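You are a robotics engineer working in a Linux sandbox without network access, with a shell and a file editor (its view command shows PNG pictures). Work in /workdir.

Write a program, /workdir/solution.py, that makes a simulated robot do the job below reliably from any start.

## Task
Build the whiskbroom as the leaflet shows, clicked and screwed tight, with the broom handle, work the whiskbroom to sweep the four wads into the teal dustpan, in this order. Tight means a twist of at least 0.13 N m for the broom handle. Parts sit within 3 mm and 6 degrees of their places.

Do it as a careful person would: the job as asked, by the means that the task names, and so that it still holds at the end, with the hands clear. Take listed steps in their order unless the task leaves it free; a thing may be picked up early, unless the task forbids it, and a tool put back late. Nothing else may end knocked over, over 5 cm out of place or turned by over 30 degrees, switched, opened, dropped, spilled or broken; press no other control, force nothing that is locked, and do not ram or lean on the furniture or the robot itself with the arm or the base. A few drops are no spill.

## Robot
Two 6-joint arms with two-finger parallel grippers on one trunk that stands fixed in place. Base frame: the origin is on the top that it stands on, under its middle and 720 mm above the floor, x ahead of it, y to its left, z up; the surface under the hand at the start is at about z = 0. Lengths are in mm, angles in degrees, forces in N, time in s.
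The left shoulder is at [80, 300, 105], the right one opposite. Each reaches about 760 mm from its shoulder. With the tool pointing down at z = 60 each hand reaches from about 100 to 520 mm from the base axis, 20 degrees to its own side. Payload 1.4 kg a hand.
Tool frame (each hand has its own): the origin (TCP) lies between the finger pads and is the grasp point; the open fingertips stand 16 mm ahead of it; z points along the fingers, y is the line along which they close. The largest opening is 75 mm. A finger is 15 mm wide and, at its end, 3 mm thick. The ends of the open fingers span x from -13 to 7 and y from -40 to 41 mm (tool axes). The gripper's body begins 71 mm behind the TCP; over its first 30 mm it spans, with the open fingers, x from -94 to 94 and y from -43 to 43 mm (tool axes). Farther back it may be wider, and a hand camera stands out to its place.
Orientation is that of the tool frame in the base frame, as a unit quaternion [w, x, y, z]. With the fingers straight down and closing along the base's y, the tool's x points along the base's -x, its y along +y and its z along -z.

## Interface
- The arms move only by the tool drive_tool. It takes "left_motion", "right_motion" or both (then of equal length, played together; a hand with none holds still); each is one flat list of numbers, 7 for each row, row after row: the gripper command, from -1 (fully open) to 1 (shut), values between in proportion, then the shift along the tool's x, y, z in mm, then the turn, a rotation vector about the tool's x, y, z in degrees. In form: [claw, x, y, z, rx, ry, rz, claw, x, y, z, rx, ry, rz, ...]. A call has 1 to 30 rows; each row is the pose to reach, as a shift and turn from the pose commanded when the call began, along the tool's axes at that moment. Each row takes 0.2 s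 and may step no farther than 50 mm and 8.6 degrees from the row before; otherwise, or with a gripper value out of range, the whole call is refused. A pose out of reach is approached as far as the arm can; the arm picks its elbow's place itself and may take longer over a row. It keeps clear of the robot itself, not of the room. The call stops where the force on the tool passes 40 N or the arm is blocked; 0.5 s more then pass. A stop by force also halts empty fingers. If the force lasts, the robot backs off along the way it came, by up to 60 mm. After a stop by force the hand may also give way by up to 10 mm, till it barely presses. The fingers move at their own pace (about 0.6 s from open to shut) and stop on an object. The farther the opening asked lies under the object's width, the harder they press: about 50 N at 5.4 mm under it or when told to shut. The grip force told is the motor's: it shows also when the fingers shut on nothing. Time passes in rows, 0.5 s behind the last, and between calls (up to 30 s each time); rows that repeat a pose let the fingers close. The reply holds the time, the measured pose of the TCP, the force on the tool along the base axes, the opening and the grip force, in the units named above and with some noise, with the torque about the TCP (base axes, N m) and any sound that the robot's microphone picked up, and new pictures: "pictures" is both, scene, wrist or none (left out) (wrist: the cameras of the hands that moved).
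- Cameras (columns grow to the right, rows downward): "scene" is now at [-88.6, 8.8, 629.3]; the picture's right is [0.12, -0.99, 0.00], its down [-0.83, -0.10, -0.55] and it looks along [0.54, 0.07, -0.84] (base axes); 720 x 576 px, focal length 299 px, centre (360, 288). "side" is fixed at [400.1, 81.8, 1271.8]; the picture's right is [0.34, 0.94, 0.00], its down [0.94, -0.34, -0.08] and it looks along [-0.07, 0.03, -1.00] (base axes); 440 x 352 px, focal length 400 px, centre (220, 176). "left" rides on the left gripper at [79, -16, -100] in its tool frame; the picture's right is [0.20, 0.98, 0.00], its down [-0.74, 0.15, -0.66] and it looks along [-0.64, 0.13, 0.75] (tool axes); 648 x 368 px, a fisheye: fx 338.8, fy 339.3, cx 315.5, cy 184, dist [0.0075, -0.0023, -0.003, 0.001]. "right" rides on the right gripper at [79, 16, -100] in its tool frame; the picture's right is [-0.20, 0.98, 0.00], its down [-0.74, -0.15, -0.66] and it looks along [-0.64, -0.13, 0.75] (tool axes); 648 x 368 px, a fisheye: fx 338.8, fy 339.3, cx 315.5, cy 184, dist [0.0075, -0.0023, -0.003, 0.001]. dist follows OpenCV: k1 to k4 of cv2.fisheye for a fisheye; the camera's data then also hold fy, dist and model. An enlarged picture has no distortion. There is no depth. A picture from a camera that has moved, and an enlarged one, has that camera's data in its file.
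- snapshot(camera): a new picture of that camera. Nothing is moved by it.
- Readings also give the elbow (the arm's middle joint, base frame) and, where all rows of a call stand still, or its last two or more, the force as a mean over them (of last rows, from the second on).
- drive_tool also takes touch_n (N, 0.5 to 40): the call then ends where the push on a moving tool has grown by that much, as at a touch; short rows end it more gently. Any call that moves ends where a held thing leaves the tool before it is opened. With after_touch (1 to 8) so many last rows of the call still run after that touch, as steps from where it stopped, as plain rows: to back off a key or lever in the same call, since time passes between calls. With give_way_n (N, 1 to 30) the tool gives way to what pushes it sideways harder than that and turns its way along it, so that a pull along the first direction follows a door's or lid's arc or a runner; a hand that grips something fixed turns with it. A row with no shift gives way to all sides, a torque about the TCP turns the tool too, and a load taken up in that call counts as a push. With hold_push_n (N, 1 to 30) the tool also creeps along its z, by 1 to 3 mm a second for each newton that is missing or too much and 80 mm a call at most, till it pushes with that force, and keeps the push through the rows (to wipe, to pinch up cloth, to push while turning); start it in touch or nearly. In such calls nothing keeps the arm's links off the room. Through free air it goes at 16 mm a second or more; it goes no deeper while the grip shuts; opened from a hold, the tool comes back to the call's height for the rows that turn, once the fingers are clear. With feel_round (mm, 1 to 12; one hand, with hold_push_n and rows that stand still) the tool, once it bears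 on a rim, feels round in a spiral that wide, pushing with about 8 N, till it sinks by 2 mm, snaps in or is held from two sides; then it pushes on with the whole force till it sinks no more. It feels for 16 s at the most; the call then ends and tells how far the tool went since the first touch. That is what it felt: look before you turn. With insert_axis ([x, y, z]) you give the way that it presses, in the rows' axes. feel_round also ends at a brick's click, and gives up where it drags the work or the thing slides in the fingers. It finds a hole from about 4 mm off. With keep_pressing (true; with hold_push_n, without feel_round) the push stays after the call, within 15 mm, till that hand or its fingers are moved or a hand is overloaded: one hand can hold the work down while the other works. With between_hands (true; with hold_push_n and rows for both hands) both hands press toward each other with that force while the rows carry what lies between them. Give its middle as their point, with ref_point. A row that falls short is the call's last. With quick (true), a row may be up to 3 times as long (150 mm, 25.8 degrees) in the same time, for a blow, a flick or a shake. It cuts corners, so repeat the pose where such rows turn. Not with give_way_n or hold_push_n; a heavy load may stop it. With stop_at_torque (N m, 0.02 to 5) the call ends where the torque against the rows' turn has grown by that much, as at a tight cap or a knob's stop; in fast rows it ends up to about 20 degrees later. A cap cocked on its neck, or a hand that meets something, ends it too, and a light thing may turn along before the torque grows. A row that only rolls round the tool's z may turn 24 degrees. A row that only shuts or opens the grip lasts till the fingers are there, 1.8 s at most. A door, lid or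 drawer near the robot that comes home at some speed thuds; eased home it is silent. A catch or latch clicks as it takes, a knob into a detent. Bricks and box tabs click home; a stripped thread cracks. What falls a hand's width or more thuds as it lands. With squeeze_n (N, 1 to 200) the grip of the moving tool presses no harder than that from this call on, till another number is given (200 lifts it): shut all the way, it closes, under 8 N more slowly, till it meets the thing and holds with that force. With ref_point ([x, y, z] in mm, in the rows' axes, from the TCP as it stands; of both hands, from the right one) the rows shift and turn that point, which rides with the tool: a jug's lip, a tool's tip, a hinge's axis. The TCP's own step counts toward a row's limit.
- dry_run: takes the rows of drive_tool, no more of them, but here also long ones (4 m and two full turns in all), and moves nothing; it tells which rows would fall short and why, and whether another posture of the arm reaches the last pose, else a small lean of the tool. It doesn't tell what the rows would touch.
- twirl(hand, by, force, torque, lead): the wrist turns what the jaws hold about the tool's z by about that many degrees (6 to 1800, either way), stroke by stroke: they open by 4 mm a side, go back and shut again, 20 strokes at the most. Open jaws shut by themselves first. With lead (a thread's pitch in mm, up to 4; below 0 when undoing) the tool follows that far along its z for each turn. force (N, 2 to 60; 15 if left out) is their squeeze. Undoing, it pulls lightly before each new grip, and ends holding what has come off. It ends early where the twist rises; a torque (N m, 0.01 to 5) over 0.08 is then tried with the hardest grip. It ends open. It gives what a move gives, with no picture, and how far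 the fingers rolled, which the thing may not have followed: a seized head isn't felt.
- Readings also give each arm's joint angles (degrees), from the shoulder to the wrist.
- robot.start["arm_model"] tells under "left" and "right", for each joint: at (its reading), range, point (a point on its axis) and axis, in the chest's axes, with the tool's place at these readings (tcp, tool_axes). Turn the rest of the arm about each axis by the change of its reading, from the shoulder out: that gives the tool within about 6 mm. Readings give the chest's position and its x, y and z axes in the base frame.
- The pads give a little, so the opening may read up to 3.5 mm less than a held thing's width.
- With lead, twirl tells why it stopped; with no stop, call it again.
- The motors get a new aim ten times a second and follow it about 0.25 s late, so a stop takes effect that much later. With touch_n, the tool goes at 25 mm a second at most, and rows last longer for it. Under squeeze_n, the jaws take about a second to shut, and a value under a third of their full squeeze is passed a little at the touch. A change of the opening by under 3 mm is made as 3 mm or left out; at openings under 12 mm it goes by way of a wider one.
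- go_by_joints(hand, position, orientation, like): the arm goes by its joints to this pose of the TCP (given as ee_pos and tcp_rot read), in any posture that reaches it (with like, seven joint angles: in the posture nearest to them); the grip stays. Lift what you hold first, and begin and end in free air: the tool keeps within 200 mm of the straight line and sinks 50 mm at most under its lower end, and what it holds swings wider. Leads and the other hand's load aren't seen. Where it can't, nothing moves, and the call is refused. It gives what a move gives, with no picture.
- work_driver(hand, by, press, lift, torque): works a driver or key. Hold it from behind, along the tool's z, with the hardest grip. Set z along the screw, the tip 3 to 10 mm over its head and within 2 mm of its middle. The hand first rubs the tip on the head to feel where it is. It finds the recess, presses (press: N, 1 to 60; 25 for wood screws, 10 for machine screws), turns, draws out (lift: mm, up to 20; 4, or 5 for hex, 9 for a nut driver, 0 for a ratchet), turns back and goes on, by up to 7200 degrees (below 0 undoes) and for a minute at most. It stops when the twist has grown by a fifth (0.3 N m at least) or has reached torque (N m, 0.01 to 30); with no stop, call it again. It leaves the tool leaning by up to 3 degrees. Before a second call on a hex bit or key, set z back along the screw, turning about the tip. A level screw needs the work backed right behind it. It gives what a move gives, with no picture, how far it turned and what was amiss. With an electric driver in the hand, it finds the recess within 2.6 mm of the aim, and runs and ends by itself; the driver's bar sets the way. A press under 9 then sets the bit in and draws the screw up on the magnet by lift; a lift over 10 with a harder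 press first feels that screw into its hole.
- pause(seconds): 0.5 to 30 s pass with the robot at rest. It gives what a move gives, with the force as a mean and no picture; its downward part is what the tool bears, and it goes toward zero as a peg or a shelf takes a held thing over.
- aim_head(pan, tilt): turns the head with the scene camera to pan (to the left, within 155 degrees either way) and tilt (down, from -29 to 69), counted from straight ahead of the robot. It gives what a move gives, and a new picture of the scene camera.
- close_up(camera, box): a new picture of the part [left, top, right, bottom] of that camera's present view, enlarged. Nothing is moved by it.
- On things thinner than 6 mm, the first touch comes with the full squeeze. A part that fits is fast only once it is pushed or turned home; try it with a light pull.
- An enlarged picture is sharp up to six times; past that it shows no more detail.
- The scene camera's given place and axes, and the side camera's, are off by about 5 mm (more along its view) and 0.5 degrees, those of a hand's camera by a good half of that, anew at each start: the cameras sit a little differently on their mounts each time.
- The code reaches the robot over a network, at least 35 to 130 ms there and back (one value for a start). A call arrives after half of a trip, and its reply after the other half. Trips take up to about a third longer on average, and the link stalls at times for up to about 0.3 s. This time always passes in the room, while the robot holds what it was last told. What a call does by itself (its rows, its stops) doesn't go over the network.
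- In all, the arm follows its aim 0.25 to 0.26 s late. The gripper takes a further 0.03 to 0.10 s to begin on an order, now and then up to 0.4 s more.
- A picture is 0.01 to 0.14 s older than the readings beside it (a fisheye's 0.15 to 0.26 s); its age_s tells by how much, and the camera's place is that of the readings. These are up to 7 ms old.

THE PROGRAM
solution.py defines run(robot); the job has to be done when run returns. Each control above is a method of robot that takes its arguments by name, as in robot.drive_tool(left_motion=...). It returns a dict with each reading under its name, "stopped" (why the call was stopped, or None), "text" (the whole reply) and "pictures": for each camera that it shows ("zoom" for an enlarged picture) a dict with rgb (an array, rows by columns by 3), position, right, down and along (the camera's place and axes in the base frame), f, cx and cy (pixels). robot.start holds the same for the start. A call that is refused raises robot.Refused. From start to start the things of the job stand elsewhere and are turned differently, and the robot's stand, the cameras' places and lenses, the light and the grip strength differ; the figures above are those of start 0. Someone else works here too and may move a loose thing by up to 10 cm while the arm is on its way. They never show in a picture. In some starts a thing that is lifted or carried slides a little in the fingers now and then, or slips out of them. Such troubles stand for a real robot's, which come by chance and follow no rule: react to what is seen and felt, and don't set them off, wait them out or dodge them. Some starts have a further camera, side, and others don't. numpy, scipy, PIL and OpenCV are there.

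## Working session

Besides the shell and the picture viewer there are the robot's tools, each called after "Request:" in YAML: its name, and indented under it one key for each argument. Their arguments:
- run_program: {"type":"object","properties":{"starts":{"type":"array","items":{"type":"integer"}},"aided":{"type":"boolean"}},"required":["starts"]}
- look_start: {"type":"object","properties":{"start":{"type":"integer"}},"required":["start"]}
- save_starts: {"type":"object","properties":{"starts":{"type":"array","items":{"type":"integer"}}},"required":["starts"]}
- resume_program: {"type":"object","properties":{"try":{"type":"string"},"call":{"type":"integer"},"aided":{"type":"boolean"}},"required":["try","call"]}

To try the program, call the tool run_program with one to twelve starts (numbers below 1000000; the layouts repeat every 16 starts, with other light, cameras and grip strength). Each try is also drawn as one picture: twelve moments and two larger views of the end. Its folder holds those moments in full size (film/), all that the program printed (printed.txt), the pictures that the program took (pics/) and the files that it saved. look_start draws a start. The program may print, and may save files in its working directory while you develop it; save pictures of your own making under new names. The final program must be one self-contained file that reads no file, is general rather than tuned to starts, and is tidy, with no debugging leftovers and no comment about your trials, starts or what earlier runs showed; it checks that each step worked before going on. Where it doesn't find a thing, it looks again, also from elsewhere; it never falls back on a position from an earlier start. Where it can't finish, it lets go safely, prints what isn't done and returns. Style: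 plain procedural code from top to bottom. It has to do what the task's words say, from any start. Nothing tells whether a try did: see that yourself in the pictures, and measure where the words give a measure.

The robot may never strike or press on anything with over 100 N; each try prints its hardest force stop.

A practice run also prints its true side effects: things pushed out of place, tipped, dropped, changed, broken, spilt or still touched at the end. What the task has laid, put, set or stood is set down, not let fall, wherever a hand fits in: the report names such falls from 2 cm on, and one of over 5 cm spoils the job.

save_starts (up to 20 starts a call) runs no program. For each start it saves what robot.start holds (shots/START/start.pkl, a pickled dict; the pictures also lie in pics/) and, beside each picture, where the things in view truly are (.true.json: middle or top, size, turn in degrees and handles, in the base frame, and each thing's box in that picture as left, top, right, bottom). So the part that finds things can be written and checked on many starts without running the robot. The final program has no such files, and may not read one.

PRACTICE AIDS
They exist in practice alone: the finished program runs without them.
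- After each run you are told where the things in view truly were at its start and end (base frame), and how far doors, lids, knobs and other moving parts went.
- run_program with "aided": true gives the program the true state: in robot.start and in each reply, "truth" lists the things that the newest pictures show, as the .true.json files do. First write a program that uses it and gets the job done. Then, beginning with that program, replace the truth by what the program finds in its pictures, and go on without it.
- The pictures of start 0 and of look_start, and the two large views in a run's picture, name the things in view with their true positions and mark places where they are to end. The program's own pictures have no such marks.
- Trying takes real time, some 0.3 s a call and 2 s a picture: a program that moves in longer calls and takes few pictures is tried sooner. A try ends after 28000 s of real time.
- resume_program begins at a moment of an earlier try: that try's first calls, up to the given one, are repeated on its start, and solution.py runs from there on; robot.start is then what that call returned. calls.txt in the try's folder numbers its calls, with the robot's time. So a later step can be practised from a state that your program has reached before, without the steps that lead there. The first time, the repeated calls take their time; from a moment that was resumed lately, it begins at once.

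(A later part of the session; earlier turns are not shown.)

View /workdir/v/a.png

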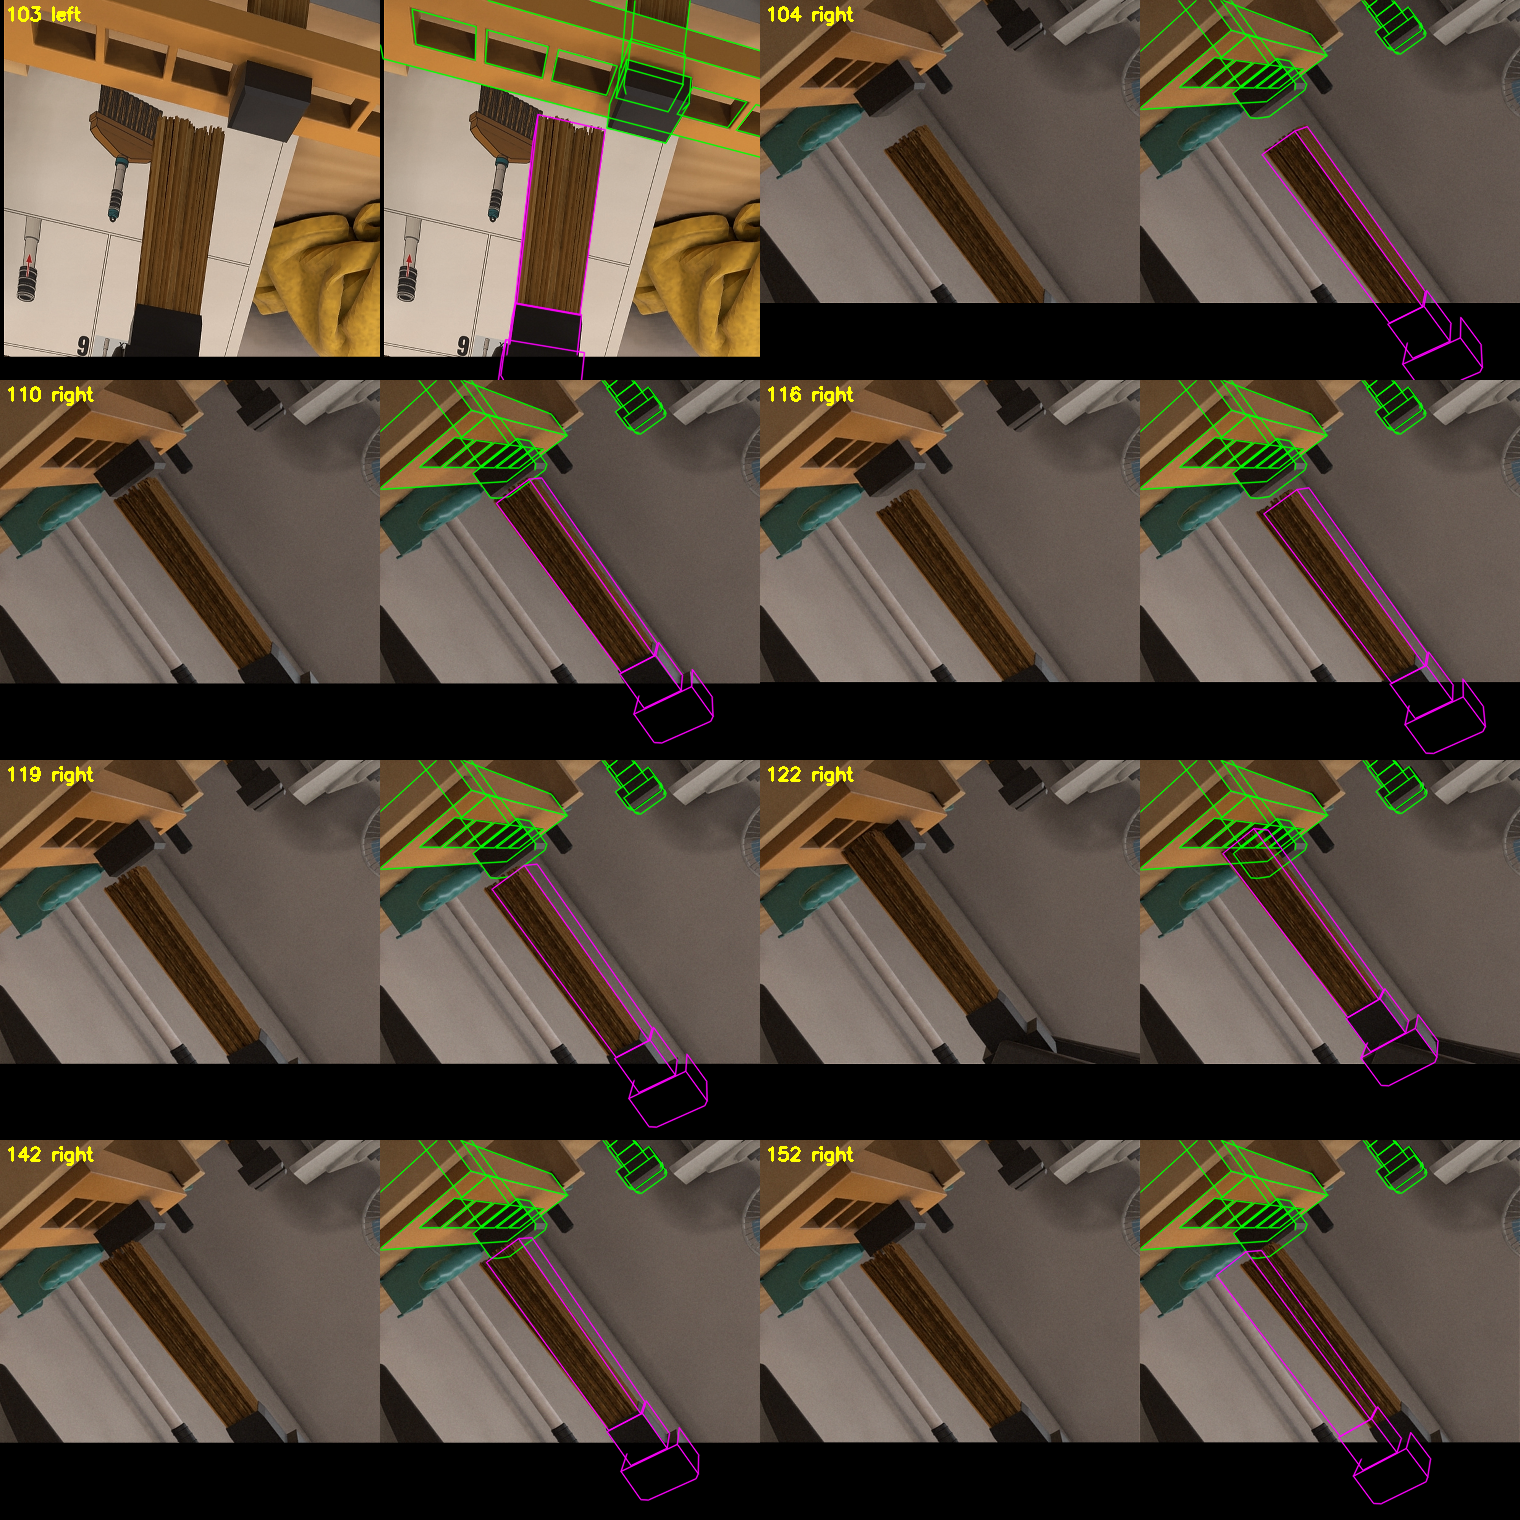

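```bash
cd /workdir; for s in 122 121; do echo == $s; ./lg 033_start$s 900 170 | grep -v "settle\|check_hold\|HEARD\|push left True\|plan_move left tuft [1-24-6]\|take left tuft\|height_seen" | tail -75; done
```

```text
== 122
[416 t=676] take right handle [0.0, 19.7]
[498 t=873] TRUTH handle (([0., 1., 225.]), 'yaw', 211.0, 'tilt', 0, 'bar', [408.0, 57.0, 95.0], 0)
[499 t=875] CHECKPOINT handle
[499 t=875] plan_move right sleeve ('h1 l14 lo', (25.5), ([0., -0., 274.]), True)
[507 t=887] best_pose sleeve (([30.3, -263.3, 12.9]), 'tilt', 90, 'yaw', -104, (0.75))
[507 t=887] plan_move right sleeve ('h-5 l15 lo', (25.5), ([0., -0., 227.]), True)
[515 t=901] take right sleeve [0.0, 22.6]
[535 t=942] push right False
[538 t=945] TRUTH sleeve (([0., 1., 251.]), 'yaw', 206.0, 'tilt', 0, 'bar', [408.0, 57.0, 95.0], 0)
[539 t=947] CHECKPOINT sleeve
[540 t=951] plan_move right cap ('h49 l30 lo', np.int64(25), ([-150., 155., 41.]), False)
[550 t=968] best_pose cap (([-76. , -405.1, 1.3]), 'tilt', 0, 'yaw', -167, (0.71))
[550 t=968] plan_move right cap ('h53 l30 lo', np.int64(25), ([-150., 155., 41.]), False)
[558 t=986] take right cap [0.0, 23.8]
[567 t=1006] set_down right 
[576 t=1017] best_pose cap (([-152. , 153.2, 44.9]), 'tilt', 0, 'yaw', -149, (0.78))
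[576 t=1017] plan_move right cap ('h71 l54 lo', np.int64(25), ([0., -0., 275.]), True)
[584 t=1032] take right cap [0.0, 23.5]
[605 t=1067] push right True
[607 t=1071] TRUTH cap (([0., 1., 288.]), 'yaw', 0.0, 'tilt', 0, 'bar', [408.0, 57.0, 95.0], 0)
[608 t=1072] CHECKPOINT cap
[620 t=1089] best_pose dustpan (([116.1, 450.3, 0. ]), 'tilt', 0, 'yaw', 165, (0.68))
[620 t=1089] survey_wads left (True, [([4., 3.]), ([-7., -2.]), ([1., 2.]), ([4., 3.]), ([2., 2.])], (([166.+132.j, 251.+129.j, 186. +34.j, 275. +66.j]), ([2.41, 2.18, 1.
[620 t=1089] plan_move left broom ('h5 l63 lo', np.int64(21), ([10., 480., 70.]), True)
[622 t=1100] TEXT the left forearm leant on something, up to 7 N
[624 t=1101] PRINT the broom is not where it was seen
[625 t=1103] get_clear left None
[626 t=1104] get_clear right None
[635 t=1119] survey_wads left (True, [([3., 2.]), ([1., 3.]), ([1., 2.]), ([3., 2.]), ([1., 1.])], (([167.+132.j, 258.+136.j, 186. +34.j, 276. +65.j]), ([2.38, 2.3 , 1. ,
[644 t=1134] best_pose broom (([-141.1, -92.8, 27.5]), 'tilt', 91, 'yaw', 105, (0.37))
[644 t=1134] PRINT the broom is not where it was seen
[645 t=1138] get_clear left None
[646 t=1139] get_clear right None
[661 t=1160] best_pose broom (([-72.5, -106. , 23.8]), 'tilt', 90, 'yaw', -53, (0.57))
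[661 t=1160] best_pose broom (([-136.5, 17.4, 25.9]), 'tilt', 90, 'yaw', -146, (0.48))
[661 t=1160] best_pose broom (([-52.4, -13.1, -7.9]), 'tilt', 28, 'yaw', 40, (0.29))
[661 t=1160] best_pose broom (([-68.2, -113.1, 20.8]), 'tilt', 86, 'yaw', -74, (0.57))
[661 t=1160] search broom 
[671 t=1188] survey_wads left (True, [([3., 2.]), ([1., 3.]), ([2., 1.]), ([3., 2.]), ([1., 1.])], (([166.+132.j, 257.+136.j, 187. +34.j, 275. +66.j]), ([2.39, 2.29, 1. ,
[679 t=1201] best_pose broom (([-68.5, -94.7, 38.6]), 'tilt', 103, 'yaw', 44, (0.22))
[679 t=1201] PRINT the broom is not where it was seen
[680 t=1205] get_clear left None
[681 t=1207] get_clear right None
[693 t=1223] best_pose broom (([-79.5, -96.8, 27.7]), 'tilt', 91, 'yaw', -73, (0.42))
[693 t=1223] best_pose broom (([-101.4, 25. , 28.7]), 'tilt', 91, 'yaw', 94, (0.44))
[693 t=1223] best_pose broom (([-147.7, -81. , 23.8]), 'tilt', 89, 'yaw', 11, (0.45))
[693 t=1223] best_pose broom (([-42.4, -11.3, 25.1]), 'tilt', 90, 'yaw', 149, (0.74))
[693 t=1223] search broom 
[703 t=1248] survey_wads left (True, [([3., 2.]), ([1., 3.]), ([2., 1.]), ([2., 1.]), ([1., 0.])], (([167.+132.j, 258.+136.j, 187. +34.j, 274. +63.j]), ([2.38, 2.3 , 1. ,
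[711 t=1263] best_pose broom (([-41.6, -11.5, 26.3]), 'tilt', 91, 'yaw', -117, (0.77))
[711 t=1263] plan_move left broom ('h-50 l5 hi', np.int64(21), ([10., 480., 70.]), True)
[719 t=1281] take left broom [19.7, 38.6]
[721 t=1287] CHECKPOINT broom
[721 t=1287] plan_stroke [(([-226., 494., 4.]), -163), (([-84., 499., 4.]), 167), (([57., 467., 14.]), 165)]
[734 t=1328] best_pose dustpan (([120.2, 464.9, 0.1]), 'tilt', 0, 'yaw', 165, (0.42))
[734 t=1328] best_pose dustpan (([116.7, 451.8, 0. ]), 'tilt', 0, 'yaw', 165, (0.62))
[734 t=1328] survey_wads right (True, [([2., 3.]), ([-2., 3.]), ([-1., -14.]), ([-3., -5.]), ([1., 0.])], (([164.+134.j, 255.+136.j, 42. -6.j, 42. +33.j]), ([2.46, 2.29, 
[734 t=1328] plan_stroke [(([-162., 331., 13.]), -134), (([-70., 501., 4.]), 177), (([57., 468., 14.]), 165)]
[745 t=1360] best_pose dustpan (([118.3, 452.5, 0.3]), 'tilt', 0, 'yaw', 165, (0.55))
[745 t=1360] best_pose dustpan (([92.5, 439.9, 0. ]), 'tilt', 17, 'yaw', 35, (0.14))
[745 t=1360] best_pose dustpan (([117.2, 452.7, 0. ]), 'tilt', 0, 'yaw', 165, (0.58))
[745 t=1360] best_pose dustpan (([117.1, 455.3, 0.3]), 'tilt', 0, 'yaw', 163, (0.44))
[745 t=1360] survey_wads right (True, [([2., 2.]), ([-2., -8.]), ([-2., -11.]), ([-4., -9.]), ([1., -1.])], (([152.+120.j, 42. +6.j, 14. -6.j, 35. +36.j]), ([2.51, 0. , 0
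[745 t=1360] plan_stroke [(([-126., 372., 4.]), -123), (([-87., 441., 9.]), -124), (([-48., 510., 13.]), -125)]
[756 t=1390] best_pose dustpan (([117. , 453. , 0.1]), 'tilt', 0, 'yaw', 165, (0.62))
[756 t=1390] survey_wads right (True, [([2., 1.]), ([-1., -8.]), ([-2., -11.]), ([-3., -9.]), ([1., -1.])], (([143.-20.j, 42. +6.j, 14. -6.j, 35.+36.j]), ([1., 0., 0., 0.
[756 t=1390] plan_stroke [(([-81., 474., 4.]), 170), (([-40., 497., 4.]), 166), (([57., 469., 14.]), 165)]
[766 t=1415] best_pose dustpan (([116.8, 452.8, 0. ]), 'tilt', 0, 'yaw', 165, (0.65))
[766 t=1415] survey_wads right (True, [([0., -10.]), ([-1., -9.]), ([-3., -11.]), ([-4., -9.]), ([1., -1.])], (([41.-29.j, 42. +5.j, 13. -6.j, 35.+36.j]), ([0., 0., 0., 0
[775 t=1444] set_down left 
[775 t=1444] put_aside left None
[785 t=1459] survey_wads left (True, [([3., 1.]), ([2., 2.]), ([-0., 2.]), ([-1., 4.]), ([1., 1.])], (([41.-19.j, 43.+15.j, 13. +5.j, 35.+48.j]), ([0., 0., 0., 0.]), ([11
[785 t=1459] ALL DONE
[786 t=1461] get_clear left None
[788 t=1468] get_clear right None
== 121
[53 t=94] best_pose collar (([-72.5, -379.1, 0. ]), 'tilt', 0, 'yaw', 142, (0.72))
[53 t=94] best_pose collar (([59.7, -180.9, 14.5]), 'tilt', 89, 'yaw', 101, (0.4))
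[53 t=94] best_pose collar (([-72.5, -379.1, 0. ]), 'tilt', 0, 'yaw', -3, (0.71))
[53 t=94] best_pose cap (([-73. , -377.9, 1.4]), 'tilt', 6, 'yaw', -49, (0.5))
[53 t=94] best_pose cap (([-71. , -382. , 1.6]), 'tilt', 8, 'yaw', -6, (0.53))
[53 t=94] best_pose cap (([45.4, -175.6, 13.1]), 'tilt', 83, 'yaw', 85, (0.52))
[53 t=94] best_pose shoulder (([-14.9, -212.9, 9.6]), 'tilt', 0, 'yaw', 0, (0.67))
[53 t=94] best_pose sleeve (([-121. , -298.9, 9.3]), 'tilt', 0, 'yaw', 127, (0.79))
[53 t=94] best_pose sleeve (([72.8, 8. , 0. ]), 'tilt', 0, 'yaw', 78, (0.0))
[54 t=111] CHECKPOINT ready
[91 t=163] CHECKPOINT tuft 1
[124 t=210] CHECKPOINT tuft 4
[156 t=255] CHECKPOINT tuft 2
[190 t=303] CHECKPOINT tuft 5
[225 t=354] CHECKPOINT tuft 6
[225 t=354] plan_move left tuft 3 ('h0 l30 lo', (24.4), ([0., 64., 35.]), True)
[225 t=354] plan_move left tuft 3 ('h0 l30 lo', (24.4), ([0., 64., 35.]), True)
[258 t=402] CHECKPOINT tuft 3
[259 t=405] plan_move right shoulder ('h90 l39 lo', np.int64(30), ([0., 0., 101.]), True)
[268 t=417] best_pose shoulder (([-14.8, -212.9, 9.4]), 'tilt', 0, 'yaw', 0, (0.74))
[268 t=417] plan_move right shoulder ('h90 l39 lo', np.int64(30), ([0., 0., 101.]), True)
[275 t=430] take right shoulder [0.0, 28.4]
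[297 t=466] push right True
[299 t=469] TRUTH shoulder (([0., 0., 139.]), 'yaw', -1.0, 'tilt', 0, 'bar', [415.0, 40.0, 95.0], 0)
[300 t=470] CHECKPOINT shoulder
[301 t=474] plan_move right collar ('h-8 l36 lo', np.int64(29), ([0., 0., 155.]), True)
[309 t=486] best_pose collar (([-72.8, -378.3, 0. ]), 'tilt', 0, 'yaw', -139, (0.82))
[309 t=486] plan_move right collar ('h1 l36 lo', np.int64(29), ([-0., 0., 155.]), True)
[318 t=499] take right collar [0.0, 26.0]
[347 t=542] push right False
[350 t=545] TRUTH collar (([1., 1., 161.]), 'yaw', 198.0, 'tilt', 0, 'bar', [415.0, 40.0, 95.0], 0)
[351 t=546] CHECKPOINT collar
[352 t=550] plan_move right handle ('h30 l51 lo', np.int64(21), ([0., 0., 168.]), True)
[352 t=550] plan_move right handle ('h30 l51 lo', np.int64(21), ([0., 0., 168.]), True)
[360 t=562] take right handle [0.0, 19.6]
```

```bash
cd /workdir; for s in 123 125; do echo == $s; ./lg 033_start$s 900 170 | grep -v "settle\|check_hold\|HEARD\|push left True\|plan_move left tuft [1-24-6]\|take left tuft\|height_seen" | tail -45; done
```

```text
== 123
[51 t=89] best_pose collar (([-96.6, -310.2, 7.8]), 'tilt', 72, 'yaw', 174, (0.33))
[51 t=89] best_pose collar (([-161. , -251.8, 9.3]), 'tilt', 0, 'yaw', 65, (0.77))
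[51 t=89] best_pose collar (([-161. , -251.8, 9.3]), 'tilt', 0, 'yaw', 14, (0.78))
[51 t=89] best_pose cap (([-102.2, -302.9, 20.5]), 'tilt', 139, 'yaw', -87, (0.55))
[51 t=89] best_pose cap (([-160.6, -259.4, 27.6]), 'tilt', 125, 'yaw', -137, (0.49))
[51 t=89] best_pose cap (([-159.1, -252.9, 13.3]), 'tilt', 16, 'yaw', 56, (0.47))
[51 t=89] best_pose shoulder (([31.8, -216.4, 28. ]), 'tilt', 94, 'yaw', -30, (0.7))
[51 t=89] best_pose sleeve (([-9. , -343.6, 0. ]), 'tilt', 0, 'yaw', 73, (0.74))
[51 t=89] best_pose sleeve (([132.9, -141.2, -1.4]), 'tilt', 44, 'yaw', 40, (0.18))
[51 t=89] best_pose sleeve (([-15. , -238.5, 24.2]), 'tilt', 87, 'yaw', 14, (0.4))
[52 t=107] CHECKPOINT ready
[95 t=171] CHECKPOINT tuft 1
[128 t=219] CHECKPOINT tuft 4
[161 t=267] CHECKPOINT tuft 2
[199 t=324] CHECKPOINT tuft 5
[233 t=373] CHECKPOINT tuft 6
[233 t=373] plan_move left tuft 3 ('h0 l39 lo', (24.4), ([0., 64., 35.]), True)
[233 t=373] plan_move left tuft 3 ('h0 l39 lo', (24.4), ([0., 64., 35.]), True)
[266 t=421] CHECKPOINT tuft 3
[267 t=425] plan_move right shoulder ('h-29 l16 lo', np.int64(10), ([-92., -59., 24.]), False)
[276 t=434] best_pose shoulder (([31.9, -216.4, 28. ]), 'tilt', 94, 'yaw', -31, (0.84))
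[276 t=434] plan_move right shoulder ('h-29 l16 lo', np.int64(10), ([-92., -59., 24.]), False)
[284 t=448] take right shoulder [0.0, 8.4]
[292 t=462] set_down right 
[300 t=472] best_pose shoulder (([-94.3, -59.3, 26.1]), 'tilt', 92, 'yaw', -17, (0.54))
[300 t=472] plan_move right shoulder ('h-28 l32 hi', np.int64(10), ([-0., 0., 101.]), True)
[309 t=485] take right shoulder [0.0, 8.4]
[331 t=529] plan_move right shoulder ('h90 l45 lo', np.int64(30), ([-0., -0., 102.]), True)
[339 t=541] take right shoulder [0.0, 28.4]
[340 t=544] push right True
[342 t=547] TRUTH shoulder (([-0.1, 1. , 139. ]), 'yaw', 180.0, 'tilt', 0, 'bar', [448.0, -7.0, 95.0], 0)
[343 t=548] CHECKPOINT shoulder
[343 t=548] plan_move right collar ('h-6 l33 lo', np.int64(29), ([0., 0., 155.]), True)
[352 t=562] best_pose collar (([-161.1, -252. , 9.3]), 'tilt', 0, 'yaw', 159, (0.93))
[352 t=562] plan_move right collar ('h-1 l33 lo', np.int64(29), ([0., 0., 155.]), True)
[360 t=576] take right collar [0.0, 26.0]
[378 t=607] push right False
[381 t=610] TRUTH collar (([0.9, 1.1, 161. ]), 'yaw', 153.0, 'tilt', 0, 'bar', [448.0, -7.0, 95.0], 0)
[382 t=611] CHECKPOINT collar
[383 t=615] plan_move right handle ('h20 l48 lo', np.int64(21), ([-0., 0., 168.]), True)
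[383 t=615] plan_move right handle ('h20 l48 lo', np.int64(21), ([-0., 0., 168.]), True)
[391 t=627] take right handle [0.0, 19.4]
== 125
[50 t=88] best_pose collar (([-181.9, -337.8, 14.5]), 'tilt', 88, 'yaw', 81, (0.4))
[50 t=88] best_pose collar (([-119.2, -367.3, 0. ]), 'tilt', 0, 'yaw', 73, (0.71))
[50 t=88] best_pose cap (([-181.2, -332.7, 0. ]), 'tilt', 0, 'yaw', 32, (0.71))
[50 t=88] best_pose cap (([-123.6, -364.5, 17. ]), 'tilt', 127, 'yaw', -9, (0.5))
[50 t=88] best_pose cap (([-115.7, -363.6, 19.6]), 'tilt', 136, 'yaw', -154, (0.49))
[50 t=88] best_pose cap (([-120.4, -367.8, 4.7]), 'tilt', 12, 'yaw', 99, (0.49))
[50 t=88] best_pose shoulder (([13.3, -241. , 27.9]), 'tilt', 94, 'yaw', 10, (0.72))
[50 t=88] best_pose sleeve (([-36.4, -386.8, 0. ]), 'tilt', 0, 'yaw', 36, (0.75))
[50 t=88] best_pose sleeve (([89.3, -115. , -7.6]), 'tilt', 41, 'yaw', -121, (0.14))
[51 t=108] CHECKPOINT ready
[90 t=167] CHECKPOINT tuft 1
[123 t=220] CHECKPOINT tuft 4
[158 t=270] CHECKPOINT tuft 2
[226 t=369] PRINT the tuft 5 did not go on
[228 t=371] get_clear left None
[229 t=372] get_clear right None
[291 t=460] PRINT the tuft 5 did not go on
[294 t=462] get_clear left None
[302 t=480] set_down left 
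[302 t=480] put_aside left None
[303 t=481] get_clear right None
[305 t=488] plan_move right tuft 5 ('h-0 l34 hi', (24.4), ([0., -38., 35.]), True)
[313 t=498] best_pose tuft 5 (([-72.7, -36.9, 15.3]), 'tilt', 87, 'yaw', 177, (0.66))
[313 t=498] plan_move right tuft 5 ('h1 l33 hi', (24.4), ([0., -38., 35.]), True)
[320 t=512] take right tuft 5 [38.5, 23.4]
[350 t=565] push right True
[352 t=567] CHECKPOINT tuft 5
[392 t=629] CHECKPOINT tuft 6
[392 t=629] plan_move left tuft 3 ('h0 l39 lo', (24.4), ([0., 64., 35.]), True)
[392 t=629] plan_move left tuft 3 ('h0 l39 lo', (24.4), ([0., 64., 35.]), True)
[423 t=675] CHECKPOINT tuft 3
[424 t=679] plan_move right shoulder ('h7 l40 lo', np.int64(10), ([-125., 50., 9.]), False)
[432 t=690] best_pose shoulder (([13.2, -241.3, 27.8]), 'tilt', 94, 'yaw', 6, (0.84))
[432 t=690] plan_move right shoulder ('h6 l40 lo', np.int64(10), ([-125., 50., 9.]), False)
[441 t=703] take right shoulder [0.0, 8.4]
[450 t=725] set_down right 
```

```bash
cd /workdir; ls; wc -l src/*.py dev/hook.py; ls runs 2>/dev/null | tail; cat mk; cat lg
```

```text
dev
lg
mk
pics
runs
shots
solution.py
src
start0
v
   121 src/10_math.py
   195 src/20_arm.py
   173 src/30_shapes.py
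   253 src/40_see.py
   288 src/45_parts.py
   334 src/50_move.py
   168 src/55_grip.py
   102 src/60_start.py
   446 src/70_fetch.py
   243 src/80_sweep.py
    92 src/90_run.py
    75 dev/hook.py
  2490 total
031_start0
031_start13
031_start3
032_start100
033_start112
033_start115
033_start121
033_start122
033_start123
033_start125
#!/usr/bin/env python3
import sys,glob,base64,zlib,pickle
src=''.join(open(f).read() for f in sorted(glob.glob('/workdir/src/*.py')))
res=''
if len(sys.argv)>2:
    raw=open(glob.glob(f'/workdir/runs/{sys.argv[2]}*/ck_{sys.argv[3]}.pkl')[0],'rb').read(); res=base64.b64encode(zlib.compress(raw)).decode(); print('resume at call',pickle.loads(raw)[0])
src+=open('/workdir/dev/hook.py').read()+open(f'/workdir/dev/{sys.argv[1]}.py').read()+f'\nRESUME={res!r}\n'
open('/workdir/solution.py','w').write(src)
exec(src.replace("open('log.txt','w',buffering=1)",'None'))
#!/bin/sh
# lg RUN [N]: the tail of a run's log, shortened
sed -e 's/np.float64//g; s/np.True_/True/g; s/np.False_/False/g; s/array//g; s/ cpu=[0-9]*//; s/  */ /g; s/\[ /[/g' /workdir/runs/$1*/log.txt | grep -v "^\[[0-9]* t=[0-9]*\] KEY" | tail -${2:-30} | cut -c1-${3:-170}
```

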